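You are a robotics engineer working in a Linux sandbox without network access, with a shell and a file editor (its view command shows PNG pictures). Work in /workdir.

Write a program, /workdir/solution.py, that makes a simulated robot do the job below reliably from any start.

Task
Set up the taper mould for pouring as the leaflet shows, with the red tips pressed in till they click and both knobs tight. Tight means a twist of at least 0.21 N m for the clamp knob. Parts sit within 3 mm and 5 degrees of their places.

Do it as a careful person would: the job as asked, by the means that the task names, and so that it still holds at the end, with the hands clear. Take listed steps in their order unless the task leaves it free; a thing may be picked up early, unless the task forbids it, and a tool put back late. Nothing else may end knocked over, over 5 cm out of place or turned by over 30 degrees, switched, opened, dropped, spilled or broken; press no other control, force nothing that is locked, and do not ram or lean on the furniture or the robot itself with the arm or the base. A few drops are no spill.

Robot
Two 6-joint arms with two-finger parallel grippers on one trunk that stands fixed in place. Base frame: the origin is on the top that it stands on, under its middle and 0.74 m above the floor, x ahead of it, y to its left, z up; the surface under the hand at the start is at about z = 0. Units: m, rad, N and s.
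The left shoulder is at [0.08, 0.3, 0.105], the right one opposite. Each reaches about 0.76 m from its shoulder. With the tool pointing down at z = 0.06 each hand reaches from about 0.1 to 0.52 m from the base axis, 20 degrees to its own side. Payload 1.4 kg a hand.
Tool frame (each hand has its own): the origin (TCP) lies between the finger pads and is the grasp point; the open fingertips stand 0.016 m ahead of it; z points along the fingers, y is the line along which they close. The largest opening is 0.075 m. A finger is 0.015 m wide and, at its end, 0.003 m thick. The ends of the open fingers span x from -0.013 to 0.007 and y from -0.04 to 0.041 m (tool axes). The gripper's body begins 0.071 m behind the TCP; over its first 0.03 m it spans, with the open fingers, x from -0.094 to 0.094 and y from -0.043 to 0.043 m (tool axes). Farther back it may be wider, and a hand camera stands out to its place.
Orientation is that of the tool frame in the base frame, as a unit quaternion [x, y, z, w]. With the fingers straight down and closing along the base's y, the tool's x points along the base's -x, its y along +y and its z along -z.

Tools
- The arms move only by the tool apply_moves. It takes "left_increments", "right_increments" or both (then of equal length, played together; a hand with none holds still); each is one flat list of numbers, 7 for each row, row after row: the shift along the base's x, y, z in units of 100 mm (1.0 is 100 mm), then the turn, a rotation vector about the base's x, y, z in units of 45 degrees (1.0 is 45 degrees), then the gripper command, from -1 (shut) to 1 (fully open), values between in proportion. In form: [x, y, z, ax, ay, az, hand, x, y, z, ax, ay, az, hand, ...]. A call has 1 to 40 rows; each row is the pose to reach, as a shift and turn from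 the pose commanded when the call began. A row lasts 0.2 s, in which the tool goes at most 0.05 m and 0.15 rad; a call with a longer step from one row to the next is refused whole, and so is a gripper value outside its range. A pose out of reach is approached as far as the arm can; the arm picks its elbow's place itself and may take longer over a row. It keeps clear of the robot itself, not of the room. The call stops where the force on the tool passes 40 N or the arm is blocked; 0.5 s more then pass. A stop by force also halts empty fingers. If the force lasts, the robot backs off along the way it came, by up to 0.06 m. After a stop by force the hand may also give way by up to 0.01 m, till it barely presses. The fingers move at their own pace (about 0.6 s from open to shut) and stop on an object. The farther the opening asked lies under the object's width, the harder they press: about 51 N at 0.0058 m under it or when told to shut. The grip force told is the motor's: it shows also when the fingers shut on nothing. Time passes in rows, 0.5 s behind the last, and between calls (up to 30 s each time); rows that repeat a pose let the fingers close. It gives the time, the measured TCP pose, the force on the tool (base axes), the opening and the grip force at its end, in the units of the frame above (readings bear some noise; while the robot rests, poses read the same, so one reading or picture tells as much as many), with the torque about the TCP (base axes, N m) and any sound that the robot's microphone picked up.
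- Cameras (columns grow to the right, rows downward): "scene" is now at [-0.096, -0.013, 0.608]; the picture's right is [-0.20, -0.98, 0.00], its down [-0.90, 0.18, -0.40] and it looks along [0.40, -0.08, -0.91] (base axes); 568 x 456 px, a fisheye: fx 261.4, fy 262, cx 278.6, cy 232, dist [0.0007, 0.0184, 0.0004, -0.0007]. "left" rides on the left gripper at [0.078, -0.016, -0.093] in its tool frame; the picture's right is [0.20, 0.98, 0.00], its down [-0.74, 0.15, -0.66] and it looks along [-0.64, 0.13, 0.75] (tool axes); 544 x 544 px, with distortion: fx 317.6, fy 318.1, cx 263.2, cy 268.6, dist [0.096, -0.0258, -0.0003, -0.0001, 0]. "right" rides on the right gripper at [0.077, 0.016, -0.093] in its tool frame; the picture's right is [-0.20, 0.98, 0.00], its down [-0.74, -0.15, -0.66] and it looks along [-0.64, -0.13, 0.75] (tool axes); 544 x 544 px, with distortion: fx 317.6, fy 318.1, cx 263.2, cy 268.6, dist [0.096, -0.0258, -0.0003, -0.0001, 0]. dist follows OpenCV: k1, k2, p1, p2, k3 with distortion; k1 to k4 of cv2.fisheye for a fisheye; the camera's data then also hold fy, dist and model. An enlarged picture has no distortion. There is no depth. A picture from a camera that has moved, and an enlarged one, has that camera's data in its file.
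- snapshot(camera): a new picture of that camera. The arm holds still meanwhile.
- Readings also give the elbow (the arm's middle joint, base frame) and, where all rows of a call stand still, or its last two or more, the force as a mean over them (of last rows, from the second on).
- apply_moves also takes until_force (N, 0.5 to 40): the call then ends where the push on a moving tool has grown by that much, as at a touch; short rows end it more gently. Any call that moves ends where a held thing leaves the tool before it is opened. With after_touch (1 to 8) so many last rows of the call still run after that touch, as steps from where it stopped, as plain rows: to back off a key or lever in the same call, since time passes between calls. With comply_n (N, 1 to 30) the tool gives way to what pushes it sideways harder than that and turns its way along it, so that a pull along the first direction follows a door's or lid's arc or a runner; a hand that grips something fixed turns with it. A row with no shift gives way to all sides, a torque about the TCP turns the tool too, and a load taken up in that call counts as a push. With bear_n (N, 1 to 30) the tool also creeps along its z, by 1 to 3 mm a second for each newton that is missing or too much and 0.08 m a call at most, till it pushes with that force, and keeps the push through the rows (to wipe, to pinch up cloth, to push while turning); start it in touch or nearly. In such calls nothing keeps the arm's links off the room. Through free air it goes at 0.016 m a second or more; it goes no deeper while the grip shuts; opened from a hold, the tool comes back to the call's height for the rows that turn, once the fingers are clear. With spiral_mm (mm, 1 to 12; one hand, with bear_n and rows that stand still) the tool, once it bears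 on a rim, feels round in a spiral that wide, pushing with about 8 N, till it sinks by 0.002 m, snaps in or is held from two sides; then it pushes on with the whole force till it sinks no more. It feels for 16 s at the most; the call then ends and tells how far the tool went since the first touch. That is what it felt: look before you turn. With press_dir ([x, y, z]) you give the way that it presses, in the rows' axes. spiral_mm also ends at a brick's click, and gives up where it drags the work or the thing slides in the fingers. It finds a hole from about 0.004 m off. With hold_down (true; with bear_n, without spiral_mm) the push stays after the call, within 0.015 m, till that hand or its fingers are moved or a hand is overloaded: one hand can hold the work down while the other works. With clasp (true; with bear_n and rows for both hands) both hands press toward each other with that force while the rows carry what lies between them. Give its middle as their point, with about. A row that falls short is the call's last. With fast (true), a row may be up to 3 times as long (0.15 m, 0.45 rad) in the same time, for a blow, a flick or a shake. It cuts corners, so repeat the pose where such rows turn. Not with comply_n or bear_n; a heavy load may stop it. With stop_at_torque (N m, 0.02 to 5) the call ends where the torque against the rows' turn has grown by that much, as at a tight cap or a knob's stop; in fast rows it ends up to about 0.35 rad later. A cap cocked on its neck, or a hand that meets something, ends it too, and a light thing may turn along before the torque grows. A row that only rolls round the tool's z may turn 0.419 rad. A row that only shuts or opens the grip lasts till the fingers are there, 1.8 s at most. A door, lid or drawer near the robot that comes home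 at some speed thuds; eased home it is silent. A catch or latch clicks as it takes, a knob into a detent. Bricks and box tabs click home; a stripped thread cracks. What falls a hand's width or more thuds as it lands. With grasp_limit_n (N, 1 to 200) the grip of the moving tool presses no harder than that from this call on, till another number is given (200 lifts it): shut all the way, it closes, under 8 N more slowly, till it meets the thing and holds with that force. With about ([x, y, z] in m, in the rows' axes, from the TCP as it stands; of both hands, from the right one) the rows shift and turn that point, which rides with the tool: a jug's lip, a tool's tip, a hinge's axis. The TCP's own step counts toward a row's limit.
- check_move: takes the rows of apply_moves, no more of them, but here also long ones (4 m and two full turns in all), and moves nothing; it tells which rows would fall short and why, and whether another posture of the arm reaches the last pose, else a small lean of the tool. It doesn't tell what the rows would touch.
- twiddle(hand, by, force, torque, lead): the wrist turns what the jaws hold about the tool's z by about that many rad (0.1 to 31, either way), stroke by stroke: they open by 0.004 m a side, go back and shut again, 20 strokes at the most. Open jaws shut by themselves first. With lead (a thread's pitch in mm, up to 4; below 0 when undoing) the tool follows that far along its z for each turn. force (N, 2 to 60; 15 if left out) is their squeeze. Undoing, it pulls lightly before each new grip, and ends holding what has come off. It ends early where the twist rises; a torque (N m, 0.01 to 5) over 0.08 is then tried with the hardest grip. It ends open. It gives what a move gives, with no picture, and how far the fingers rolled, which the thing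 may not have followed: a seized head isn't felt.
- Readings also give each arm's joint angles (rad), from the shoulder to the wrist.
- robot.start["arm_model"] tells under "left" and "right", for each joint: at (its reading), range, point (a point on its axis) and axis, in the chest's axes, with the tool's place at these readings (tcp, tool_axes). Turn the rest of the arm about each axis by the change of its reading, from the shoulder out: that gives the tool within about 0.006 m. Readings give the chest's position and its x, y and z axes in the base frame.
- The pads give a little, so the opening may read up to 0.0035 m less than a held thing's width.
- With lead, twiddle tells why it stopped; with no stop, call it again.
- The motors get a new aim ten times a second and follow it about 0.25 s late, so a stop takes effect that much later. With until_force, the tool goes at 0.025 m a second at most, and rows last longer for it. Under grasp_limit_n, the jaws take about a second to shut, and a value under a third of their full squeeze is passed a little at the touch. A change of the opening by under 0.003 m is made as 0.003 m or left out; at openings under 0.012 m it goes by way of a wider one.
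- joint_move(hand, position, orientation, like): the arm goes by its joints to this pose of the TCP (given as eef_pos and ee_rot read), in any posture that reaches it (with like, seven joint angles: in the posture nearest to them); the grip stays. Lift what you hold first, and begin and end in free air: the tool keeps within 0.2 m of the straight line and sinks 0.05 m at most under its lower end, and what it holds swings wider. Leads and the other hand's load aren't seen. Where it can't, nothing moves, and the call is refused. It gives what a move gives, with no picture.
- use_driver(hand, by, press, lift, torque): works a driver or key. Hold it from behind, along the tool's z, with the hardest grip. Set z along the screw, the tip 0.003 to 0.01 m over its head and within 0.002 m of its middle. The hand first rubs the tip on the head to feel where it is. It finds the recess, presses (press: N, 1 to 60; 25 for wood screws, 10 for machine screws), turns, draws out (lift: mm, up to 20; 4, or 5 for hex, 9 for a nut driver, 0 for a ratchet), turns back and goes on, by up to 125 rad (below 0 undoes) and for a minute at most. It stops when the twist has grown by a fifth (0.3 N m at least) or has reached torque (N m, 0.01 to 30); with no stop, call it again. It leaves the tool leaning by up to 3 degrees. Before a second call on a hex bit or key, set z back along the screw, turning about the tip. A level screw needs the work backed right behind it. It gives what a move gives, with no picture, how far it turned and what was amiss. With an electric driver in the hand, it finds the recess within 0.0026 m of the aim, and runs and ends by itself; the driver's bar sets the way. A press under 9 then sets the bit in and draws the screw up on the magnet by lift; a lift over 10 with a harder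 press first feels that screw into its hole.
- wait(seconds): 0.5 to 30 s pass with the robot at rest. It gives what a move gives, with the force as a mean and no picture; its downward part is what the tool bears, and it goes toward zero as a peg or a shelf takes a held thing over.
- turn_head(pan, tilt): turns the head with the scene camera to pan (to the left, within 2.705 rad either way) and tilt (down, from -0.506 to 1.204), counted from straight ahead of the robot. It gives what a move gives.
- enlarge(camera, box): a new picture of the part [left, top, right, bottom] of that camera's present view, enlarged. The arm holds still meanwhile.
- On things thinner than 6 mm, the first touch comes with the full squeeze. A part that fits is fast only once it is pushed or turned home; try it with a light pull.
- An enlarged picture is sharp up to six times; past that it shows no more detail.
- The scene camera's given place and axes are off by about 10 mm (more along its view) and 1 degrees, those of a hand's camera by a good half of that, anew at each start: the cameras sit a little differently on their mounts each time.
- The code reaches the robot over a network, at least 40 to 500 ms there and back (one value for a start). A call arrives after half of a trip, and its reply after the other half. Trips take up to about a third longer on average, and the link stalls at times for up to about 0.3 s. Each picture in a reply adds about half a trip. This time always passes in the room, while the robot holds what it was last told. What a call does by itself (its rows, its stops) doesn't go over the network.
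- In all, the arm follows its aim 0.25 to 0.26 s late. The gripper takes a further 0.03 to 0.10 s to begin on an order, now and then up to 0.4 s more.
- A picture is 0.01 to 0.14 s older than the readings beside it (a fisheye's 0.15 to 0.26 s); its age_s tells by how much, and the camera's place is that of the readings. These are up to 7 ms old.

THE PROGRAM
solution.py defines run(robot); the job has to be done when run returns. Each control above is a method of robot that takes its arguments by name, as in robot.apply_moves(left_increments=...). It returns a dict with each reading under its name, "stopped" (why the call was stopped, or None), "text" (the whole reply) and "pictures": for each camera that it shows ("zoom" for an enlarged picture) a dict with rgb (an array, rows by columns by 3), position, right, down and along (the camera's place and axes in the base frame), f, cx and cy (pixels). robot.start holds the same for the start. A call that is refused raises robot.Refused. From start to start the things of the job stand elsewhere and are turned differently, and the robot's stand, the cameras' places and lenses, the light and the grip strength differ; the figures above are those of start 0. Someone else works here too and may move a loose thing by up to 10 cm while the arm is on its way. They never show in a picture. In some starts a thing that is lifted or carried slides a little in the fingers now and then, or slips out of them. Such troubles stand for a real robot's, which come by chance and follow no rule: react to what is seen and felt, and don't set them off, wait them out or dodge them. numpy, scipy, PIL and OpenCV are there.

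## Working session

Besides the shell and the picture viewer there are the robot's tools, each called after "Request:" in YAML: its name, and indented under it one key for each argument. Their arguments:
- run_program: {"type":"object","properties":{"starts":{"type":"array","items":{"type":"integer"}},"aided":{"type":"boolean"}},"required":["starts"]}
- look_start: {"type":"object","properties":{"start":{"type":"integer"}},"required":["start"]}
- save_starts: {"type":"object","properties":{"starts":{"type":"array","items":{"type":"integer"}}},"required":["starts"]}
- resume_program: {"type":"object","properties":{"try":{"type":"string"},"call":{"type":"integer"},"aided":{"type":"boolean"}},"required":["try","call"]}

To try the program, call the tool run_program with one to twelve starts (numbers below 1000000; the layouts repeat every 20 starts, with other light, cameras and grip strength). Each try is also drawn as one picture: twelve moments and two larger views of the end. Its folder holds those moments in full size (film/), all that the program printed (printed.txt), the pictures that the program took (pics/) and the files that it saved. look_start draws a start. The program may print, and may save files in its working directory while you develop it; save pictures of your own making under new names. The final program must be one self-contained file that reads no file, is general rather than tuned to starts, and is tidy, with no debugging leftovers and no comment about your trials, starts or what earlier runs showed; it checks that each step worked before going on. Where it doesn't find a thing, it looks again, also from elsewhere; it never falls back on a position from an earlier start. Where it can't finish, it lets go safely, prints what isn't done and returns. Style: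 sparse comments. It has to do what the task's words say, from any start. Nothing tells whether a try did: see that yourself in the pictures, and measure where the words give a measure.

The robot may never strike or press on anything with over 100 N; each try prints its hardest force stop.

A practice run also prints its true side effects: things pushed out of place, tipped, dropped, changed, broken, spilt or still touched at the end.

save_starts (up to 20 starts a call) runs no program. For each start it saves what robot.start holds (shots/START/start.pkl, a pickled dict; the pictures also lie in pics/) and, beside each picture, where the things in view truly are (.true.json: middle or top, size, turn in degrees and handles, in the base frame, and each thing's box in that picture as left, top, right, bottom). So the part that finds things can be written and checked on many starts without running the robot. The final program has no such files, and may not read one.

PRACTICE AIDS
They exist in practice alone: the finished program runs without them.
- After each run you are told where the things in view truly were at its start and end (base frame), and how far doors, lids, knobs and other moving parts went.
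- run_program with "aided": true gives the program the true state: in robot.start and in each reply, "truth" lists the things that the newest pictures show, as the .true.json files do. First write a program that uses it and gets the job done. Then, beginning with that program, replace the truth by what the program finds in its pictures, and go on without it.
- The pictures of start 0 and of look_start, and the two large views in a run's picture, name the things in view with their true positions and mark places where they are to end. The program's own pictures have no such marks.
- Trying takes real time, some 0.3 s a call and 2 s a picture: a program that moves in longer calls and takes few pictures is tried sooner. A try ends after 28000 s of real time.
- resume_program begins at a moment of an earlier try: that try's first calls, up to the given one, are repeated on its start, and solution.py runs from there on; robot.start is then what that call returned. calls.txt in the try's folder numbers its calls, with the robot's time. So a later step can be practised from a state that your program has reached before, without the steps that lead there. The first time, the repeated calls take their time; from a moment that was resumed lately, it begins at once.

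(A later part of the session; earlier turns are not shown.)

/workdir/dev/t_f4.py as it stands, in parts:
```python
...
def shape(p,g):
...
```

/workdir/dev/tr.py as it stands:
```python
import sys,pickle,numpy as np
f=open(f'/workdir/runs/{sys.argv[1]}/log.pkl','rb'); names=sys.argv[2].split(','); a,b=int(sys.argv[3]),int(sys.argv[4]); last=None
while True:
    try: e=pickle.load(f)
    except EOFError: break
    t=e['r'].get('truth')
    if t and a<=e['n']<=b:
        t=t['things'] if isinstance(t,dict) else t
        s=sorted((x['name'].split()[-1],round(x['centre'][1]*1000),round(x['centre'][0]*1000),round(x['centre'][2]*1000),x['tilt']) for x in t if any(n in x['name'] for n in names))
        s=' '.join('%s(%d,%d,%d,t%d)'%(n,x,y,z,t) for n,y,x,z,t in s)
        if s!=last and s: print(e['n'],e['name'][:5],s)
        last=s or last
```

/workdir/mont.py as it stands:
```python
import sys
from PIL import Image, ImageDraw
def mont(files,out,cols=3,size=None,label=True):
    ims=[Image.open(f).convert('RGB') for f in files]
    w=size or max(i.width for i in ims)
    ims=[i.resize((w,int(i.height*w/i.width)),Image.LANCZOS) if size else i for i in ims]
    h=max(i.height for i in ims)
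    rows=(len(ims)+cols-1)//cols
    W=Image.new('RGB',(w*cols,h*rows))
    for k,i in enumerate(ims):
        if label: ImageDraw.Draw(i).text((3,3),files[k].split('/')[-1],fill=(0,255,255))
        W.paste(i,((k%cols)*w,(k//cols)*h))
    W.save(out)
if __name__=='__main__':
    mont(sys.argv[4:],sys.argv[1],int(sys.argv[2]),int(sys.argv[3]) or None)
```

```bash
cd /workdir && for s in 28 38 39; do echo == $s; grep -v "see#" runs/032_start$s/notes.txt | awk '/PLAN trough/{f=1} f' | grep -v "travel\|tries" | cut -c1-170 | awk '!/stroke [0-9]/ || /stroke (0|1[05]|2[0-9]|3[0-9]) /' | grep -v "lower\|land" | head -64;  done
```

```text
== 28
[465 607s] ==== PLAN trough left cost 6.7 lean 38 0.0
[467 610s]     trough [486.2 227.   14. ] yaw 86.6 tilt 0.0 sd [0.8 0.5 0.1] true [475. 232.  14.] -92.0 0
[469 612s] again [ 0.25 -1.73  1.86]
[471 615s] at grip [-0.03  0.08 -1.71]
[472 616s] shut 51.7 42.0
[474 618s] in hand [ 0.71 -0.28 -1.09] [-0.    0.07  0.14] gap 51.7 true [0.475, 0.232, 0.023] [0.009, 0.038] 0
[479 622s] hover [ 1.1  0.5 23.3] [ 0.2 -0.3 -0. ] F [2.0, -0.3, -2.1] Mz -0.02 gap 51.7  true [0.334, 0.056, 0.154] [0.14, 0.169] 0
[487 630s] down [ 0.3 -0.3 -0.4] [-0.3 -0.1  0.1] F [0.0, -0.1, -2.6] Mz 0.02 gap 51.7  true [0.335, 0.055, 0.13] [0.116, 0.145] 1
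[490 633s] released [ 0.5 -0.5 -1.3] [-0.1 -0.3 -0.1] F [-3.1, -0.8, -2.3] Mz 0.03 gap 59.7  true [0.335, 0.055, 0.13] [0.116, 0.145] 0
[490 633s] SEATED trough 
[490 633s] ==== PLAN knob left cost 1.2 lean 30 -0.148
[492 637s]     knob [ 226.3 -169.8   12.5] yaw -1.6 tilt 0.0 sd [0.8 0.4 0.1]
[494 639s] again [-2.03  0.49 -1.8 ]
[496 641s] at grip [ 1.86  1.19 -1.06]
[497 642s] shut 31.9 46.2
[499 644s] in hand [ 1.67 -0.38 -0.08] [-0.04 -0.58 -0.16] gap 31.9
[504 649s] hover [-2.  -1.9 13.3] [-0.2  0.3 -0.5] F [0.8, -0.5, 1.9] Mz -0.03 gap 31.9 
[513 671s] felt [0.6 1.  3.5] [-0.5 -0.7  0.4] F [2.6, 1.0, 4.3] Mz -0.09 gap 30.8 
[519 674s] down [0.3 1.5 1.8] [ 0.8 -0.1  1.1] F [1.2, 0.8, 1.5] Mz 0.0 gap 30.8 
[519 674s] strokes -68.7549354156988 80.21409131831525 90.0
[520 677s] stroke 0 [-0.  -0.   6.3] [0. 0. 0.] F [-1.2, 0.4, 3.6] Mz 0.06 gap 30.8 
[570 775s] stroke 10 [ 0.  -0.1  4.6] [0.  0.  5.1] F [-2.7, -0.5, 0.1] Mz 0.09 gap 31.2 
[592 822s] stroke 15 [-0.  -0.1  3.3] [-0.   0.   8.4] F [-3.3, -0.6, -0.2] Mz 0.03 gap 31.5 
[618 885s] stroke 20 [-0.  -0.1  1.9] [-0.1  0.  10.3] F [0.0, -1.0, -0.7] Mz 0.06 gap 31.5 
[624 899s] stroke 21 [-0.  -0.1  1.5] [-0.1  0.  11.4] F [-2.8, -0.5, -0.2] Mz 0.04 gap 31.5 
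[628 912s] stroke 22 [-0.  -0.1  1.3] [-0.1  0.  11.4] F [-0.8, -0.3, -0.6] Mz 0.05 gap 31.2 
[632 926s] stroke 23 [-0.  -0.1  1. ] [-0.1  0.  11.4] F [-0.9, 0.0, 0.2] Mz -0.03 gap 31.2 
[636 939s] stroke 24 [-0.  -0.1  0.8] [-0.1  0.  11.4] F [-2.2, -0.8, 0.4] Mz 0.01 gap 31.5 
[642 952s] stroke 25 [-0.  -0.1  0.4] [-0.1  0.1 13.4] F [-1.8, 0.0, -2.0] Mz 0.1 gap 31.5 
[646 965s] stroke 26 [-0.  -0.1  0.2] [-0.1  0.1 13.4] F [-2.1, -0.6, 0.3] Mz 0.07 gap 31.5 
[650 978s] stroke 27 [-0.  -0.1 -0.1] [-0.1  0.1 13.4] F [-0.6, -1.5, -1.0] Mz 0.1 gap 31.2 
[654 990s] stroke 28 [-0.  -0.1 -0.1] [-0.1  0.1 13.4] F [-1.0, 0.9, 0.8] Mz 0.1 gap 31.2 
[660 1003s] stroke 29 [-0.  -0.1 -0.2] [-0.1  0.1 17.1] F [-1.6, -0.4, 0.1] Mz 0.1 gap 31.2 
[664 1015s] stroke 30 [-0.  -0.1 -0.2] [-0.1  0.1 17.1] F [-1.4, -0.8, -1.6] Mz 0.05 gap 31.2 
[668 1028s] stroke 31 [-0.  -0.1 -0.2] [-0.1  0.1 17.1] F [-2.2, -1.0, -0.6] Mz 0.09 gap 30.8 
[672 1044s] stroke 32 [-0.  -0.1 -0.2] [-0.1  0.1 17.1] F [-1.7, -0.5, 3.4] Mz 0.09 gap 30.8 
[679 1060s] stroke 33 [-0.  -0.1 -0.7] [-0.1  0.2 21.1] F [-2.3, -0.2, 1.4] Mz 0.11 gap 30.8 
[684 1074s] stroke 34 [-0.  -0.1 -0.7] [-0.1  0.2 21.1] F [-0.9, -0.8, 0.6] Mz 0.05 gap 30.8 
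[689 1087s] stroke 35 [-0.  -0.1 -0.7] [-0.1  0.2 21.1] F [0.5, -1.2, 1.2] Mz 0.06 gap 30.4 
[694 1097s] STOPPED left ['stopped in row 10 (left hand): the torque grew by the amount asked; the commanded pose is now the measured one']
[694 1097s] stroke 36 [-0.  -0.1 -0.7] [-0.1  0.2 21.1] F [-1.9, 0.1, 0.2] Mz 0.02 gap 30.4 ['stopped in row 10 (left hand): the torque grew by the amount asked; the comm
[695 1098s]   tighten 14.3 15.1 [-0.  -0.1 -0.7] [-0.1  0.2 21.1] F [-2.5, 0.8, 0.5] Mz 0.04 gap 30.4 
[696 1099s]   tighten 12.3 13.8 [-0.  -0.1 -0.7] [-0.1  0.2 21.1] F [0.7, -1.8, 1.8] Mz 0.29 gap 30.4 
[697 1100s]   tighten 11.3 13.3 [-0.  -0.1 -0.7] [-0.1  0.2 21.1] F [0.8, -2.2, -0.3] Mz 0.36 gap 30.4 
[698 1101s]   tighten 10.5 12.7 [-0.  -0.1 -0.7] [-0.1  0.2 21.1] F [-0.6, -1.4, -3.2] Mz 0.29 gap 30.4 
[699 1102s]   tighten 9.5 11.5 [-0.  -0.1 -0.7] [-0.1  0.2 21.1] F [0.6, -1.1, -2.7] Mz 0.27 gap 30.4 
[700 1103s]   tighten 8.3 10.5 [-0.  -0.1 -0.7] [-0.1  0.2 21.1] F [-0.7, -0.6, -1.8] Mz 0.32 gap 30.4 
[701 1104s]   tighten 7.4 9.7 [-0.  -0.1 -0.7] [-0.1  0.2 21.1] F [1.7, -1.4, 0.1] Mz 0.32 gap 30.0 
[702 1105s]   tighten 6.5 8.8 [-0.  -0.1 -0.7] [-0.1  0.2 21.1] F [1.0, -1.0, -0.9] Mz 0.33 gap 30.0 
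[703 1106s]   tighten 5.6 8.2 [-0.  -0.1 -0.7] [-0.1  0.2 21.1] F [-0.2, -2.2, -0.5] Mz 0.35 gap 30.0 
[704 1107s]   tighten 4.8 7.5 [-0.  -0.1 -0.7] [-0.1  0.2 21.1] F [-0.9, -1.5, -1.5] Mz 0.39 gap 30.0 
[705 1108s]   tighten 4.2 6.6 [-0.  -0.1 -0.7] [-0.1  0.2 21.1] F [0.7, -1.4, -1.0] Mz 0.36 gap 30.0 
[706 1109s]   tighten 3.4 5.8 [-0.  -0.1 -0.7] [-0.1  0.2 21.1] F [-0.5, -1.2, -1.2] Mz 0.36 gap 30.0 
[707 1110s]   tighten 2.7 5.4 [-0.  -0.1 -0.7] [-0.1  0.2 21.1] F [0.6, -1.9, -0.9] Mz 0.32 gap 30.0 
[708 1111s]   tighten 1.7 3.7 [-0.  -0.1 -0.7] [-0.1  0.2 21.1] F [-0.1, -0.4, -1.6] Mz 0.22 gap 30.0 
[709 1112s]   tighten 0.4 2.2 [-0.  -0.1 -0.7] [-0.1  0.2 21.1] F [-1.4, -0.9, -2.1] Mz 0.23 gap 30.0 
[710 1113s]   tighten -0.9 1.5 [-0.  -0.1 -0.7] [-0.1  0.2 21.1] F [-1.3, 0.2, 2.5] Mz 0.29 gap 30.0 
[711 1114s]   tighten -1.9 0.4 [-0.  -0.1 -0.7] [-0.1  0.2 21.1] F [-3.1, 0.0, 1.3] Mz 0.31 gap 30.0 
[712 1114s]   tighten -2.9 -0.4 [-0.  -0.1 -0.7] [-0.1  0.2 21.1] F [-2.9, -0.5, -0.2] Mz 0.41 gap 30.0 
[719 1120s] released [-1.5  0.1 -6.1] [-0.4 -0.4 19.3] F [-0.2, -0.3, -1.4] Mz 0.05 gap 39.1 
[719 1120s] SEATED knob 
[719 1120s] ==== PLAN knob right cost 1.1 lean 30 0.148
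[722 1128s] !!!! TROUBLE the knob is not where it was
[753 1140s] ==== PLAN knob right cost 1.3 lean 30 0.148
== 38
[524 665s] ==== PLAN trough left cost 3.1 lean 30 0.0
[527 672s]     trough [392.3 361.9  14. ] yaw 86.6 tilt 0.0 sd [0.6 0.4 0.1] true [396. 374.  14.] -92.0 0
[529 674s] at grip [ 0.27 -0.88 -0.35]
[530 676s] shut 51.8 42.3
[532 677s] in hand [-0.6   0.09  1.02] [-0.04 -0.08  0.02] gap 51.8 true [0.394, 0.375, 0.022] [0.007, 0.036] 1
[538 688s] hover [-1.2 -1.5 22.2] [0.1 0.3 0.2] F [1.8, 0.0, -1.3] Mz -0.04 gap 51.8  true [0.195, 0.137, 0.153] [0.138, 0.167] 0
[550 715s] felt [ 1.6 -1.   3.9] [-0.3 -0.3  0.3] F [-0.5, -3.2, 2.8] Mz 0.03 gap 51.8  true [0.196, 0.135, 0.135] [0.112, 0.159] 3
[558 721s] down [1.  0.6 4.5] [0.1 3.5 1.1] F [0.1, 0.0, -1.7] Mz 0.03 gap 51.8  true [0.196, 0.135, 0.135] [0.112, 0.159] 3
[561 721s] hover [1.2 0.6 4.7] [0.2 3.6 1.2] F [0.1, 0.0, -1.7] Mz 0.03 gap 51.8  true [0.196, 0.135, 0.135] [0.112, 0.159] 3
[568 738s] felt [1.9 0.8 4. ] [ 0.2 -0.3  0.5] F [1.0, -1.7, 2.3] Mz 0.04 gap 51.8  true [0.196, 0.136, 0.135] [0.112, 0.159] 3
[576 744s] down [1.3 0.4 4.7] [0.1 3.6 0.9] F [0.4, 2.1, -2.1] Mz 0.01 gap 51.8  true [0.196, 0.135, 0.135] [0.112, 0.159] 3
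[579 744s] hover [1.4 0.3 4.9] [0.1 3.6 0.9] F [0.4, 2.1, -2.1] Mz 0.01 gap 51.8  true [0.196, 0.135, 0.135] [0.112, 0.159] 3
[585 759s] felt [1.6 1.2 4.2] [-0.3 -0.2  0.7] F [0.0, -3.2, 1.3] Mz 0.21 gap 51.8  true [0.197, 0.136, 0.135] [0.111, 0.159] 3
[593 765s] down [1.1 0.8 5.2] [0.1 3.6 0.8] F [0.1, 1.2, -0.6] Mz -0.02 gap 51.8  true [0.197, 0.135, 0.135] [0.112, 0.159] 3
[596 765s] hover [1.2 0.7 5.3] [0.2 3.6 0.8] F [0.1, 1.2, -0.6] Mz -0.02 gap 51.8  true [0.197, 0.135, 0.135] [0.112, 0.159] 3
[603 782s] felt [1.9 2.  4.4] [ 0.1 -0.3  0.3] F [1.3, -1.9, 0.6] Mz 0.13 gap 51.8  true [0.197, 0.136, 0.135] [0.112, 0.159] 3
[611 788s] down [1.4 1.2 3.8] [-0.   1.7 -0.1] F [-0.9, 0.0, -4.7] Mz 0.01 gap 51.8  true [0.197, 0.136, 0.134] [0.112, 0.157] 3
[614 792s] released [1.3 1.5 3.6] [0.3 3.1 0.5] F [-1.2, -1.1, -1.6] Mz 0.03 gap 59.8  true [0.197, 0.136, 0.134] [0.112, 0.156] 3
[614 792s] !!!! TROUBLE the trough is not right down
[622 797s] ==== PLAN trough right cost 1.4 lean 30 0.0
[624 802s]     trough [187.3 129.9 133.5] yaw -92.2 tilt 2.7 sd [0.5 0.4 0.3] true [197. 136. 134.] 90.0 3
[626 804s] again [3.9  1.48 2.86]
[628 806s] at grip [1.92 1.25 1.74]
[629 808s] shut 51.8 41.8
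[631 809s] in hand [2.11 0.19 1.77] [-0.09  0.23  0.04] gap 51.8 true [0.196, 0.136, 0.134] [0.112, 0.156] 3
[634 809s] hover [0.8 1.4 2.9] [1.  3.  0.8] F [0.8, 0.1, -0.8] Mz 0.01 gap 51.8  true [0.196, 0.136, 0.134] [0.112, 0.156] 3
[641 814s] down [0.3 1.7 3. ] [1.  2.8 0.5] F [0.1, 0.1, -3.2] Mz 0.0 gap 51.8  true [0.197, 0.136, 0.134] [0.113, 0.155] 3
[644 814s] hover [0.3 1.7 3. ] [1.1 2.8 0.5] F [0.1, 0.1, -3.2] Mz 0.0 gap 51.8  true [0.197, 0.136, 0.134] [0.113, 0.155] 3
[652 821s] down [0.5 1.5 3. ] [1.1 2.7 0.5] F [1.7, 1.1, 0.4] Mz 0.06 gap 51.8  true [0.197, 0.136, 0.134] [0.112, 0.155] 3
[655 821s] hover [0.5 1.5 3.1] [1.2 2.8 0.5] F [1.7, 1.1, 0.4] Mz 0.06 gap 51.8  true [0.197, 0.136, 0.134] [0.112, 0.155] 3
[663 828s] down [1.1 1.2 2.2] [0.9 2.2 0.5] F [0.1, 0.0, -1.5] Mz -0.05 gap 51.8  true [0.197, 0.136, 0.133] [0.113, 0.152] 2
[666 828s] hover [1.1 1.2 2.2] [0.9 2.2 0.5] F [0.1, 0.0, -1.5] Mz -0.05 gap 51.8  true [0.197, 0.136, 0.133] [0.113, 0.152] 2
[674 834s] down [0.9 1.1 2.2] [0.7 2.1 0.5] F [0.7, 2.9, -1.1] Mz -0.01 gap 51.8  true [0.197, 0.136, 0.133] [0.113, 0.152] 2
[677 838s] released [1.1 2.3 2.5] [0.5 2.3 0.5] F [-0.6, -1.5, -2.7] Mz -0.04 gap 59.8  true [0.197, 0.136, 0.133] [0.113, 0.152] 2
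[677 838s] !!!! TROUBLE the trough is not right down
[684 842s] ==== PLAN trough right cost 1.5 lean 30 0.0
[686 847s]     trough [187.9 130.3 132.5] yaw -92.3 tilt 1.9 sd [0.4 0.4 0.3] true [197. 136. 133.] 89.0 2
[688 850s] at grip [-0.19 -0.32  1.03]
[689 851s] shut 51.8 42.2
[691 852s] in hand [0.81 0.13 1.77] [-0.1   0.26  0.04] gap 51.8 true [0.197, 0.136, 0.133] [0.113, 0.152] 2
[694 852s] hover [0.6 2.1 1.6] [0.6 2.1 0.6] F [0.7, -2.5, -0.5] Mz 0.01 gap 51.8  true [0.197, 0.136, 0.133] [0.113, 0.152] 2
[702 859s] down [0.7 1.6 2. ] [0.7 2.1 0.5] F [1.1, 1.0, -0.4] Mz 0.06 gap 51.8  true [0.197, 0.136, 0.133] [0.113, 0.152] 2
[705 859s] hover [0.8 1.5 2.2] [0.8 2.1 0.5] F [1.1, 1.0, -0.4] Mz 0.06 gap 51.8  true [0.197, 0.136, 0.133] [0.113, 0.152] 2
[711 874s] felt [1.6 2.  2.3] [ 0.7 -0.1  0.4] F [-0.6, -3.1, 1.4] Mz -0.02 gap 51.8  true [0.197, 0.137, 0.133] [0.115, 0.151] 1
[717 877s] down [0.6 1.5 2.2] [0.8 2.1 0.6] F [-0.5, -2.0, -2.7] Mz 0.01 gap 51.8  true [0.197, 0.137, 0.133] [0.113, 0.152] 2
[720 877s] hover [0.6 1.4 2.3] [0.8 2.1 0.6] F [-0.5, -2.0, -2.7] Mz 0.01 gap 51.8  true [0.197, 0.137, 0.133] [0.113, 0.152] 2
[726 892s] felt [1.6 1.1 2.6] [0.4 0.  0.5] F [-0.2, -2.1, -0.1] Mz 0.09 gap 51.8  true [0.197, 0.137, 0.133] [0.115, 0.151] 1
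[733 896s] down [0.8 1.2 2.6] [0.7 2.1 0.5] F [-0.4, -0.9, -2.6] Mz -0.03 gap 51.8  true [0.197, 0.137, 0.133] [0.113, 0.152] 2
[736 896s] hover [0.8 1.2 2.7] [0.8 2.1 0.5] F [-0.4, -0.9, -2.6] Mz -0.03 gap 51.8  true [0.197, 0.137, 0.133] [0.113, 0.152] 2
[742 911s] felt [1.6 0.8 2.5] [0.6 0.1 0.5] F [-0.7, -0.9, 1.2] Mz 0.01 gap 51.8  true [0.197, 0.137, 0.133] [0.115, 0.151] 2
[749 916s] down [0.8 1.4 2.5] [0.7 2.1 0.5] F [1.7, 3.8, 3.0] Mz -0.02 gap 51.8  true [0.197, 0.137, 0.133] [0.114, 0.152] 2
[752 919s] released [0.6 1.7 2.8] [0.4 2.1 0.6] F [-0.2, 0.2, -1.8] Mz -0.02 gap 59.8  true [0.197, 0.137, 0.133] [0.114, 0.152] 2
[752 919s] !!!! TROUBLE the trough is not right down
[759 923s] ==== PLAN trough right cost 1.3 lean 30 0.0
[761 929s]     trough [187.3 131.  132.6] yaw -92.2 tilt 1.8 sd [0.5 0.4 0.3] true [197. 137. 133.] 89.0 2
[763 931s] at grip [ 0.51 -0.23  0.67]
[764 932s] shut 51.8 41.4
[766 933s] in hand [0.33 0.09 0.78] [-0.05  0.41  0.16] gap 51.8 true [0.197, 0.137, 0.133] [0.114, 0.152] 2
[769 933s] hover [0.4 2.  1.8] [0.4 2.1 0.6] F [0.0, -3.4, -2.9] Mz -0.02 gap 51.8  true [0.197, 0.137, 0.133] [0.114, 0.152] 2
[777 940s] down [0.5 1.3 2.4] [0.6 2.1 0.5] F [-0.2, -1.4, -2.7] Mz -0.01 gap 51.8  true [0.197, 0.137, 0.133] [0.114, 0.152] 2
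[780 940s] hover [0.6 1.3 2.5] [0.7 2.1 0.5] F [-0.2, -1.4, -2.7] Mz -0.01 gap 51.8  true [0.197, 0.137, 0.133] [0.114, 0.152] 2
[788 947s] down [0.6 1.3 2.6] [1.  2.1 0.5] F [1.2, 3.2, -0.4] Mz 0.03 gap 51.8  true [0.197, 0.137, 0.133] [0.113, 0.152] 2
[791 947s] hover [0.7 1.3 2.7] [1.  2.1 0.5] F [1.2, 3.2, -0.4] Mz 0.03 gap 51.8  true [0.197, 0.137, 0.133] [0.113, 0.152] 2
[799 954s] down [0.7 1.3 2.5] [0.6 2.  0.5] F [1.6, 3.0, 0.2] Mz 0.08 gap 51.8  true [0.197, 0.137, 0.133] [0.114, 0.152] 2
== 39
[588 786s] ==== PLAN trough left cost 5.5 lean 30 0.0
[591 794s]     trough [481.2 438.1  14. ] yaw 92.0 tilt 0.2 sd [2.1 0.8 0.1] true [472. 445.  14.] -87.0 0
[593 796s] at grip [-0.01  0.3  -0.3 ]
[594 798s] shut 51.8 40.3
[596 799s] in hand [ 1.38 -0.2   1.24] [0.11 0.24 0.07] gap 51.8 true [0.468, 0.444, 0.021] [0.006, 0.036] 1
[602 809s] hover [ 1.  -0.2 16.3] [-0.6 -3.1 -0.1] F [1.8, 0.5, -2.1] Mz 0.05 gap 51.8  true [0.322, 0.266, 0.147] [0.124, 0.17] 3
[610 816s] down [-0.6 -0.3 -0.2] [ 0.4 -0.1  0.1] F [-0.5, -1.3, -2.5] Mz -0.08 gap 51.8  true [0.322, 0.267, 0.13] [0.116, 0.145] 1
[613 820s] released [-0.3 -0.3 -0.2] [-0.1 -0.   0.1] F [-0.8, -0.1, -0.6] Mz 0.06 gap 59.8  true [0.322, 0.267, 0.13] [0.116, 0.145] 1
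[613 820s] SEATED trough 
[617 820s] ==== PLAN knob left cost 4.8 lean 20 -0.148
[619 827s]     knob [180.7 250.   12.5] yaw -1.4 tilt 0.0 sd [0.4 0.6 0.1]
[621 829s] at grip [0.37 0.52 0.64]
[622 831s] shut 31.7 40.5
[624 832s] in hand [ 1.07 -0.11  0.39] [-0.19 -0.58 -0.01] gap 31.7
[629 837s] hover [-0.8  0.2 12.6] [-0.   0.  -0.1] F [-0.1, -0.7, 0.2] Mz 0.08 gap 31.7 
[635 842s] down [0.4 0.8 0.7] [-0.3  0.2  0.1] F [0.2, 0.9, 0.9] Mz -0.02 gap 31.7 
[635 842s] strokes -80.21409131831525 85.94366926962348 90.0
[636 844s] stroke 0 [-0.   0.   6.3] [0. 0. 0.] F [-0.4, 0.5, 1.6] Mz 0.09 gap 31.7 
[686 943s] stroke 10 [-0.1  0.9  4.5] [-1.   0.4  6. ] F [-0.2, -0.6, -0.5] Mz 0.06 gap 31.9 
[708 990s] stroke 15 [-0.1  0.9  3.1] [-1.   0.4  8.3] F [-0.2, -0.1, -0.5] Mz 0.1 gap 31.9 
[734 1056s] stroke 20 [0.  1.  1.6] [-1.   0.4 10.4] F [1.1, -0.9, 1.2] Mz 0.11 gap 31.9 
[740 1070s] stroke 21 [0.  1.1 1.2] [-0.9  0.4 12.7] F [0.7, -0.3, 0.5] Mz 0.08 gap 31.9 
[744 1083s] stroke 22 [0.  1.1 0.9] [-0.9  0.4 12.7] F [-0.5, -1.2, 0.2] Mz 0.08 gap 31.7 
[748 1097s] stroke 23 [0.  1.1 0.7] [-0.9  0.4 12.7] F [-1.9, -0.6, 0.6] Mz 0.07 gap 31.7 
[752 1110s] stroke 24 [0.  1.1 0.4] [-0.9  0.4 12.7] F [-2.3, -1.9, -0.9] Mz 0.1 gap 31.7 
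[758 1124s] stroke 25 [-0.   1.1  0.1] [-0.9  0.4 16.7] F [-1.9, -0.6, 0.1] Mz 0.07 gap 31.7 
[762 1136s] stroke 26 [-0.   1.1 -0.2] [-0.9  0.4 16.7] F [-0.8, -0.4, 0.0] Mz 0.09 gap 31.7 
[766 1149s] stroke 27 [-0.   1.1 -0.2] [-0.9  0.4 16.7] F [-0.9, 0.2, -0.4] Mz 0.05 gap 31.7 
[770 1163s] stroke 28 [-0.   1.1 -0.2] [-0.9  0.4 16.7] F [-1.9, 0.0, 0.0] Mz 0.09 gap 31.7 
[776 1177s] stroke 29 [-0.1  1.1 -0.3] [-0.9  0.4 19.2] F [0.0, 0.3, -0.1] Mz 0.13 gap 31.7 
[780 1192s] stroke 30 [-0.1  1.1 -0.3] [-0.9  0.4 19.2] F [1.0, 0.3, 0.3] Mz 0.07 gap 31.7 
[784 1205s] stroke 31 [-0.1  1.1 -0.3] [-0.9  0.4 19.2] F [-1.4, -1.2, 0.2] Mz 0.08 gap 31.2 
[788 1218s] stroke 32 [-0.1  1.1 -0.3] [-0.9  0.4 19.2] F [-2.1, -3.2, -0.3] Mz 0.07 gap 31.2 
[795 1233s] stroke 33 [-0.1  1.2 -0.5] [-0.9  0.4 21.7] F [-0.7, 0.1, 0.7] Mz 0.0 gap 31.2 
[800 1248s] stroke 34 [-0.1  1.2 -0.5] [-0.9  0.4 21.7] F [-0.8, -1.5, 0.3] Mz 0.08 gap 31.4 
[805 1263s] stroke 35 [-0.1  1.2 -0.5] [-0.9  0.4 21.7] F [-0.7, -0.7, 0.5] Mz 0.09 gap 31.4 
[810 1272s] STOPPED left ['stopped in row 8 (left hand): the torque grew by the amount asked; the commanded pose is now the measured one']
[810 1272s] stroke 36 [-0.1  1.2 -0.5] [-0.9  0.4 21.7] F [-0.3, -0.2, 0.9] Mz 0.05 gap 31.4 ['stopped in row 8 (left hand): the torque grew by the amount asked; the comm
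[811 1273s]   tighten 18.7 19.8 [-0.1  1.2 -0.5] [-0.9  0.4 21.7] F [2.0, -0.2, 0.9] Mz 0.24 gap 31.4 
[812 1274s]   tighten 17.5 19.6 [-0.1  1.2 -0.5] [-0.9  0.4 21.7] F [1.3, 0.2, -0.3] Mz 0.37 gap 31.4 
[813 1275s]   tighten 16.8 19.5 [-0.1  1.2 -0.5] [-0.9  0.4 21.7] F [2.7, -0.9, -0.8] Mz 0.48 gap 31.4 
[820 1282s] released [-0.1  1.2 -0.5] [-0.9  0.4 21.7] F [-1.0, 0.0, -1.6] Mz -0.01 gap 39.4 
[820 1282s] SEATED knob UNSEEN
[820 1282s] ==== PLAN knob left cost 1.2 lean 30 0.148
[822 1286s]     knob [127.4  99.3  12.5] yaw -19.2 tilt 0.0 sd [0.9 0.7 0.1]
[824 1288s] at grip [1.28 0.56 0.12]
[825 1290s] shut 31.7 40.2
[827 1291s] in hand [ 1.85 -0.08  0.02] [0.09 0.54 0.5 ] gap 31.7
[832 1296s] !!!! TROUBLE the knob or its place is not seen
[908 1372s] !!!! TROUBLE no base is found
[982 1451s] !!!! TROUBLE no base is found
[986 1460s] !!!! STOPPED too many troubles
[996 1478s]     tube rack [393.5 583.6   5. ] yaw 90.4 tilt 0.2 sd [1.7 1.5 0.1]
[996 1478s]     pin block [291.4 -77.3  26. ] yaw 56.0 tilt 0.3 sd [2.  1.  0.1]
[996 1478s]     brace rest [468.1  78.1   6. ] yaw 93.7 tilt 0.0 sd [0. 0. 0.]
[996 1478s]     knob [127.4  99.3  12.5] yaw -19.2 tilt 0.0 sd [1.5 1.5 0.1]
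[996 1478s]     pin [ 241.1 -152.3   84.6] yaw 56.0 tilt 0.3 sd [2.  1.5 0.2] true [ 243. -150.   85.] -123.0 1
[996 1478s]     pin [ 266.2 -114.9   84.8] yaw 56.0 tilt 0.3 sd [2.  1.2 0.1] true [ 268. -112.   85.] -123.0 1
[996 1478s]     pin [291.3 -77.6  85. ] yaw 56.0 tilt 0.3 sd [2.  1.  0.1] true [292. -74.  85.] -123.0 1
[996 1478s]     pin [316.5 -40.3  85.3] yaw 56.0 tilt 0.3 sd [2.  0.8 0.1] true [317. -36.  85.] -123.0 1
[996 1478s]     pin [341.6  -3.   85.5] yaw 56.0 tilt 0.3 sd [2.  0.7 0.2] true [341.   1.  85.] -123.0 1
```

View /workdir/start0/pics/000_scene.png

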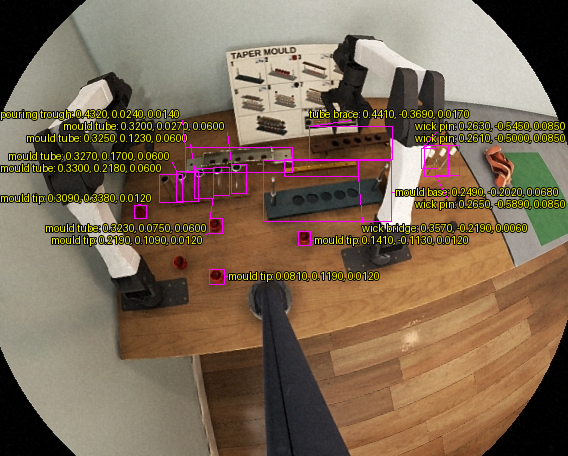

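```bash
cd /workdir && for s in 28 39; do echo == $s; python3 dev/tr.py 032_start$s "trough,knob,base" 500 1000 | cut -c1-200 | head -44; done; ls runs/032_start28/film
```

```text
== 28
500 apply base(335,55,68,t0) trough(335,55,130,t0)
505 apply base(335,54,68,t0) trough(335,55,130,t0)
507 apply base(335,55,68,t0) trough(335,55,130,t0)
509 apply base(335,55,68,t0) trough(334,55,130,t0)
642 apply base(335,55,68,t0) trough(335,55,131,t0)
645 apply base(335,55,68,t0) trough(335,55,130,t0)
646 apply base(335,55,68,t0) trough(335,55,131,t1)
650 apply base(335,55,68,t0) trough(334,55,131,t1)
654 apply base(335,55,68,t0) trough(334,55,132,t1)
660 apply base(335,55,68,t0) trough(334,55,132,t2)
664 apply base(335,55,68,t0) trough(334,55,133,t2)
668 apply base(335,55,68,t0) trough(334,55,134,t2)
672 apply base(335,55,68,t0) trough(334,55,134,t3)
679 apply base(335,55,68,t0) trough(334,55,135,t3)
684 apply base(335,55,68,t0) trough(333,55,135,t4)
685 apply base(335,55,68,t0) trough(333,55,135,t3)
689 apply base(335,55,68,t0) trough(333,56,136,t4)
769 apply base(335,55,68,t0) trough(334,56,136,t4)
771 apply base(335,55,68,t0) trough(335,56,136,t4)
786 apply base(335,55,68,t0) trough(336,56,136,t4)
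788 apply base(335,55,68,t0) trough(336,56,135,t4)
789 apply base(335,55,68,t0) trough(336,56,136,t4)
790 apply base(335,55,68,t0) trough(336,56,135,t4)
793 apply base(335,55,68,t0) trough(335,56,135,t4)
794 apply base(335,55,68,t0) trough(336,56,135,t4)
804 apply base(335,55,68,t0) trough(336,56,136,t4)
805 apply base(335,55,68,t0) trough(336,56,135,t4)
806 apply base(335,55,68,t0) trough(336,56,136,t4)
807 apply base(335,55,68,t0) trough(336,56,135,t4)
812 apply base(335,55,68,t0) trough(336,56,136,t4)
820 apply base(335,55,68,t0) trough(336,56,135,t4)
821 apply base(335,55,68,t0) trough(337,56,135,t4)
823 apply base(335,55,68,t0) trough(336,56,135,t4)
829 apply base(335,55,68,t0) trough(336,56,136,t4)
859 apply base(335,55,68,t0) trough(337,56,135,t4)
860 apply base(335,55,68,t0) trough(337,56,136,t4)
861 apply base(335,55,68,t0) trough(337,56,135,t4)
862 apply base(335,55,68,t0) trough(337,56,136,t4)
863 apply base(335,55,68,t0) trough(337,56,135,t4)
865 apply base(335,55,68,t0) trough(337,56,136,t4)
866 apply base(335,55,68,t0) trough(336,56,135,t4)
867 apply base(335,55,68,t0) trough(337,56,135,t4)
872 apply base(335,55,68,t0) trough(337,56,136,t4)
876 apply base(335,55,68,t0) trough(337,56,135,t4)
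== 39
500 apply base(323,267,68,t0) trough(472,445,14,t0)
594 apply base(323,267,68,t0) trough(471,445,14,t0)
595 apply base(323,267,68,t0) trough(468,444,21,t1)
597 apply base(323,267,68,t0) trough(321,295,187,t5)
598 apply base(323,267,68,t0) trough(321,267,155,t0)
599 apply base(323,267,68,t0) trough(322,266,147,t3)
603 apply base(323,267,68,t0) trough(322,267,138,t1)
604 apply base(323,267,68,t0) trough(322,266,132,t1)
605 apply base(323,267,68,t0) trough(322,267,131,t1)
606 apply base(323,267,68,t0) trough(322,267,130,t1)
752 apply base(323,267,68,t0) trough(322,267,130,t0)
758 apply base(323,267,68,t0) trough(322,267,131,t1)
770 apply base(323,267,68,t0) trough(322,267,132,t1)
776 apply base(323,267,68,t0) trough(322,267,133,t2)
784 apply base(323,267,68,t0) trough(322,267,134,t2)
788 apply base(323,267,68,t0) trough(322,267,134,t3)
795 apply base(323,267,68,t0) trough(322,267,135,t3)
800 apply base(323,267,68,t0) trough(322,267,135,t4)
805 apply base(323,267,68,t0) trough(322,268,136,t4)
00_0s.png
01_40s.png
02_99s.png
03_144s.png
04_229s.png
05_327s.png
06_505s.png
07_695s.png
08_861s.png
09_1019s.png
10_1256s.png
11_1405s.png
```

```bash
cd /workdir && python3 -c "
from PIL import Image
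im=Image.open('runs/032_start28/film.png'); print(im.size)
w,h=im.size
im.crop((0,int(h*0.55),w,h)).save('pics/end28.png')
"; ls pics | head -50; ls runs/032_start28 | grep -v "^see\|^cp"
```

```text
(1280, 1000)
all0.png
all12.png
all16.png
all4.png
all8.png
allA.png
allB.png
end28.png
left.png
m.png
m1.png
m2.png
right.png
calls.txt
film
film.png
fits.pkl
log.pkl
notes.txt
pics
printed.txt
res.pkl
solution.py
```

View /workdir/pics/end28.png

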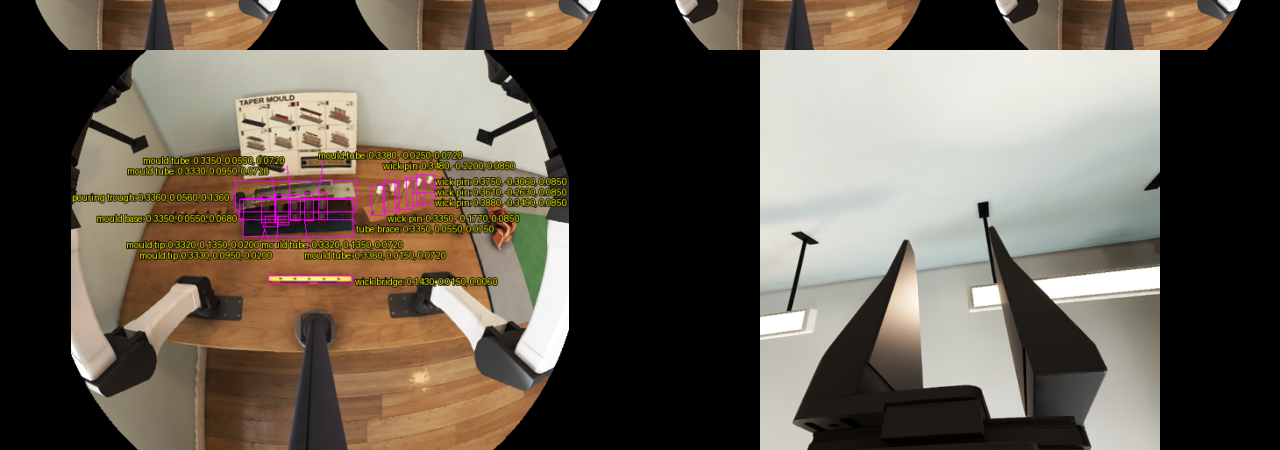

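```bash
cd /workdir && ls runs | head -20; ls runs/002*/pics runs/003*/pics runs/004*/pics 2>/dev/null | grep png | head -40; grep -n "see#" runs/032_start28/notes.txt | awk -F'[][ ]' '$2>=515 && $2<=730' | grep knob | cut -c1-150 | head -40
```

```text
002_start0
003_start14
004_start0
005_start14
006_start14
007_start14
008_start14
009_start14
010_start0
010_start19
011_start19
012_start10
013_start0
013_start10
014_start14
015_start14
016_start14
017_start14
018_start14
018_start7
000_left.png
000_right.png
000_scene.png
001_zoom.png
002_zoom.png
003_zoom.png
004_zoom.png
005_zoom.png
006_zoom.png
007_zoom.png
008_zoom.png
009_zoom.png
000_left.png
000_right.png
000_scene.png
001_zoom.png
002_zoom.png
003_zoom.png
004_zoom.png
005_zoom.png
006_zoom.png
007_zoom.png
008_zoom.png
009_zoom.png
010_zoom.png
011_zoom.png
000_left.png
000_right.png
000_scene.png
029_right.png
586:[517 674s]   see#247 left knob n=52 shown=0.81 share=0.72 chi=15 [-0.2  1.1 -2.4] [1.4 0.7 0.1]
587:[518 674s]   see#248 left knob n=52 shown=0.81 share=0.54 chi=1 [ 0.1 -0.  -0.1] [0.2 0.1 0.1]
593:[525 682s]   see#251 left knob n=64 shown=1.00 share=0.52 chi=1 [ 0.  -0.   1.2] [-0.   0.   1.1]
599:[546 724s]   see#253 left knob n=64 shown=1.00 share=0.52 chi=1 [-0.  -0.1 -0.2] [ 0.  -0.   1.8]
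605:[564 762s]   see#255 left knob n=64 shown=1.00 share=0.54 chi=1 [ 0.  -0.1 -0.2] [0.  0.  2.2]
611:[582 798s]   see#257 left knob n=64 shown=1.00 share=0.58 chi=1 [-0.  -0.1 -0.1] [-0.   0.   3.3]
617:[601 836s]   see#259 left knob n=64 shown=1.00 share=0.61 chi=1 [ 0.   0.  -0.2] [-0.  0.  2.]
623:[622 889s]   see#261 left knob n=64 shown=1.00 share=0.61 chi=0 [-0.  -0.1 -0.2] [-0.   0.   1.1]
629:[640 943s]   see#263 left knob n=64 shown=1.00 share=0.56 chi=1 [ 0.   0.  -0.1] [-0.  0.  2.]
635:[658 994s]   see#265 left knob n=64 shown=1.00 share=0.51 chi=2 [-0.1 -0.1 -0.2] [0.  0.1 3.7]
641:[677 1049s]   see#267 left knob n=63 shown=1.00 share=0.46 chi=9 [-0.7  1.  -2. ] [0.3 0.2 3.9]
665:[718 1120s]   see#268 left knob n=64 shown=1.00 share=0.26 chi=3 [-0.4  0.5 -2.7] [ 0.2 -0.3 -4.3]
666:[718 1120s]   see#269 left knob n=64 shown=1.00 share=0.23 chi=0 [ 0.   0.1 -2.8] [ 0.2 -0.4 -0.6]
667:[719 1120s]   see#270 scene knob n=39 shown=0.61 share=0.47 chi=10 [-1.3  0.7 -5.5] [-0.4 -0.5 -1.8]
673:[722 1128s]   see#271 right knob n=64 shown=1.00 share=0.43 chi=4 [ 1.7 -0.7  2.8] [-0.4 -0.4 -0.2]
674:[722 1128s]   see#272 right knob n=64 shown=1.00 share=0.46 chi=3 [ 5.1 -2.1  1.7] [ 0.1 -0.6  0.2]
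```

```bash
cd /workdir && python3 mont.py pics/m.png 4 400 runs/003_start14/pics/00[1-9]_zoom.png runs/003_start14/pics/01*_zoom.png; python3 mont.py pics/m1.png 3 500 runs/032_start28/see0248.jpg runs/032_start28/see0251.jpg runs/032_start28/see0261.jpg runs/032_start28/see0267.jpg runs/032_start28/see0269.jpg runs/032_start28/see0272.jpg
```

```text
(no output)
```

View /workdir/pics/m.png

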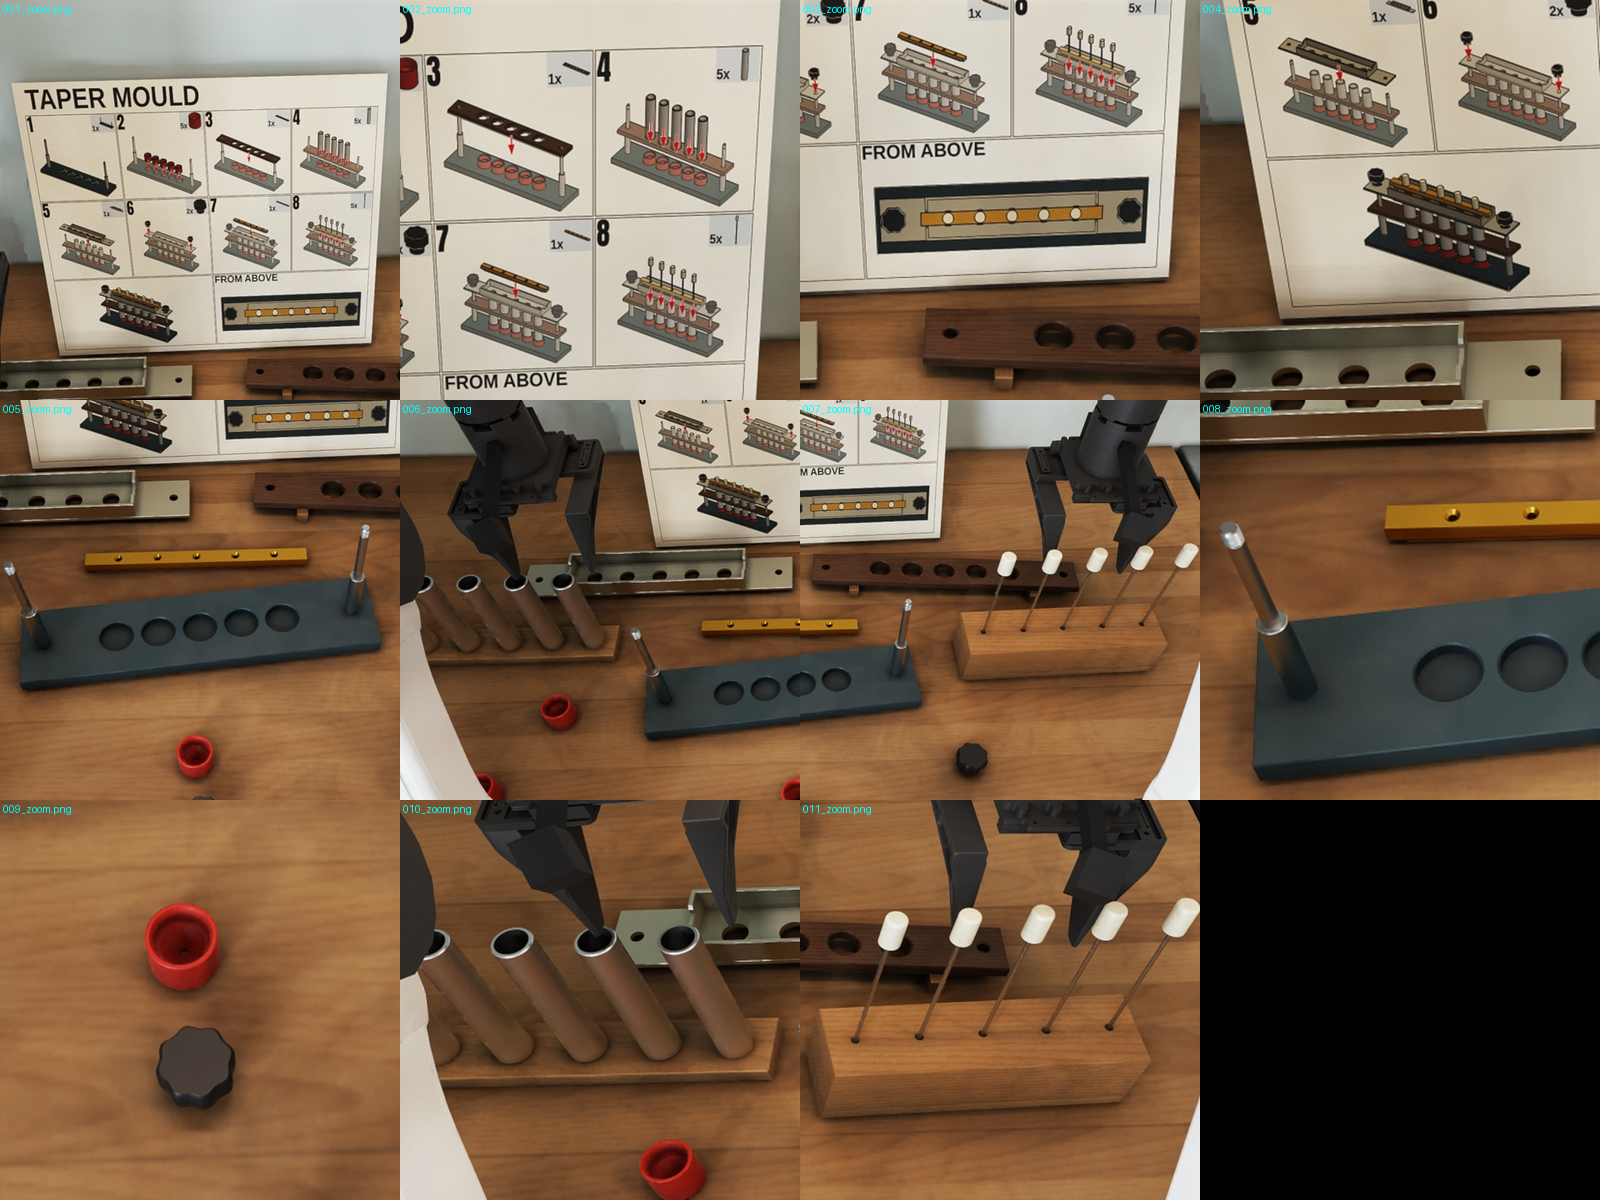

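View /workdir/pics/m1.png

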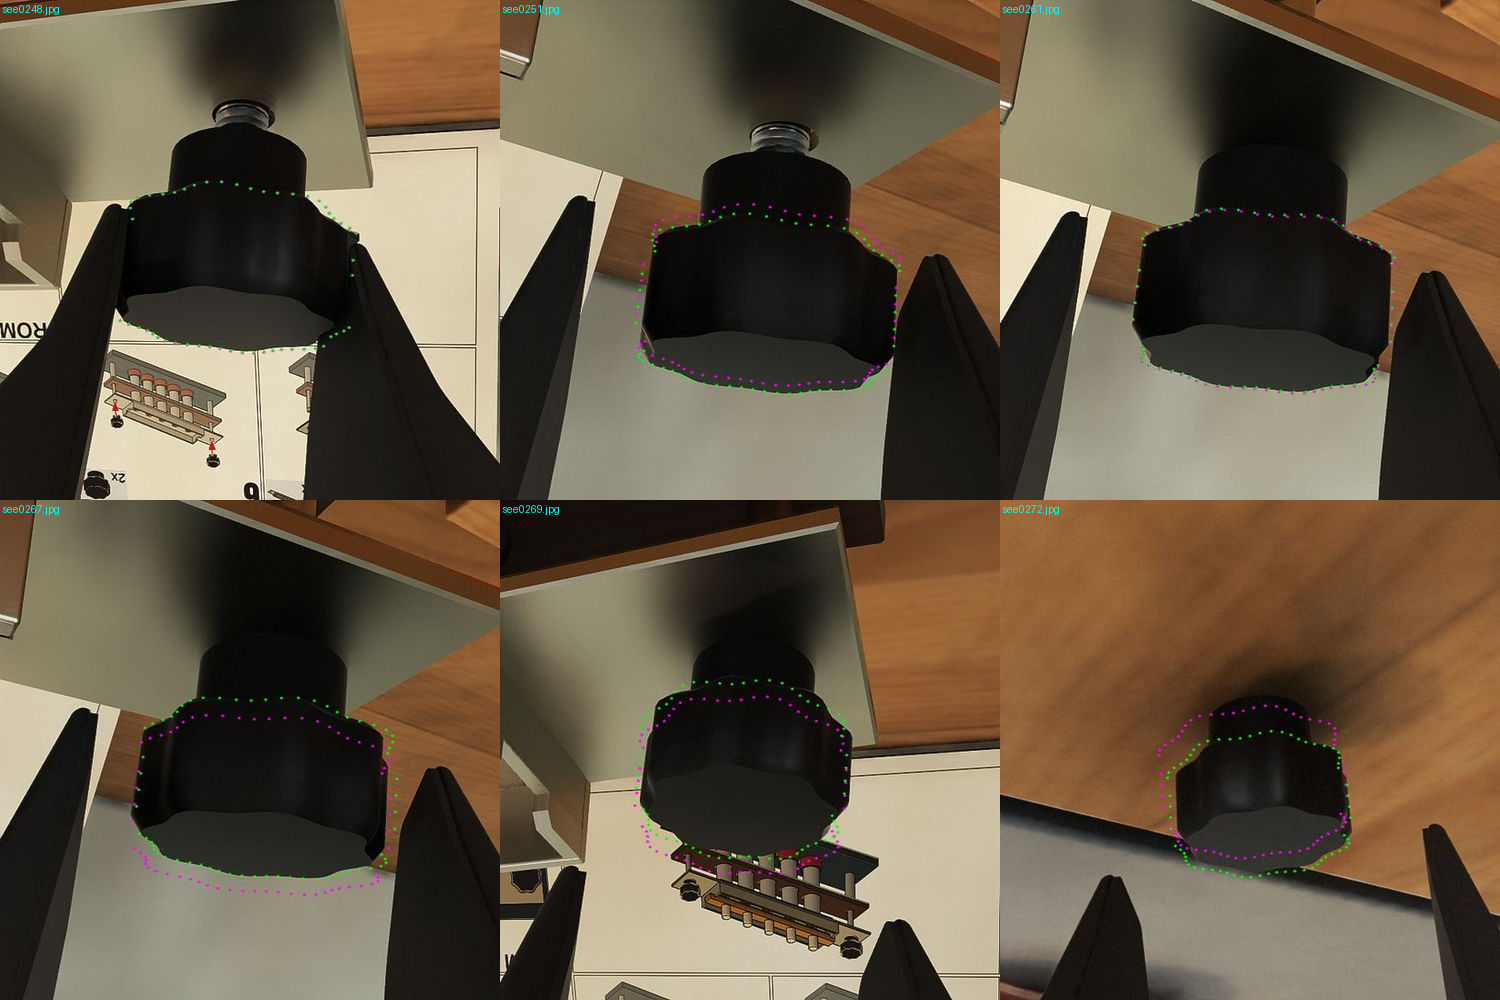

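```bash
cd /workdir && ls runs/032_start28/pics | tail -8; ls runs/032_start28/pics | wc -l; sed -n 715,722p runs/032_start28/calls.txt | cut -c1-150; python3 -c "
import cv2
im=cv2.imread('runs/003_start14/pics/004_zoom.png'); print(im.shape)
h=im.shape[0]
c=im[int(h*0.38):int(h*0.76),int(h*0.36):int(h*0.88)]
cv2.imwrite('pics/m2.png',cv2.resize(c,None,fx=4,fy=4,interpolation=cv2.INTER_CUBIC))
"
```

```text
994_zoom.json
994_zoom.png
996_zoom.json
996_zoom.png
998_zoom.json
998_zoom.png
999_zoom.json
999_zoom.png
630
715 1117.2 s apply_moves
716 1118.5 s apply_moves
717 1120.4 s apply_moves
718 1120.5 s enlarge
719 1120.6 s enlarge
720 1124.2 s apply_moves
721 1128.1 s apply_moves
722 1128.1 s enlarge
(568, 568, 3)
```

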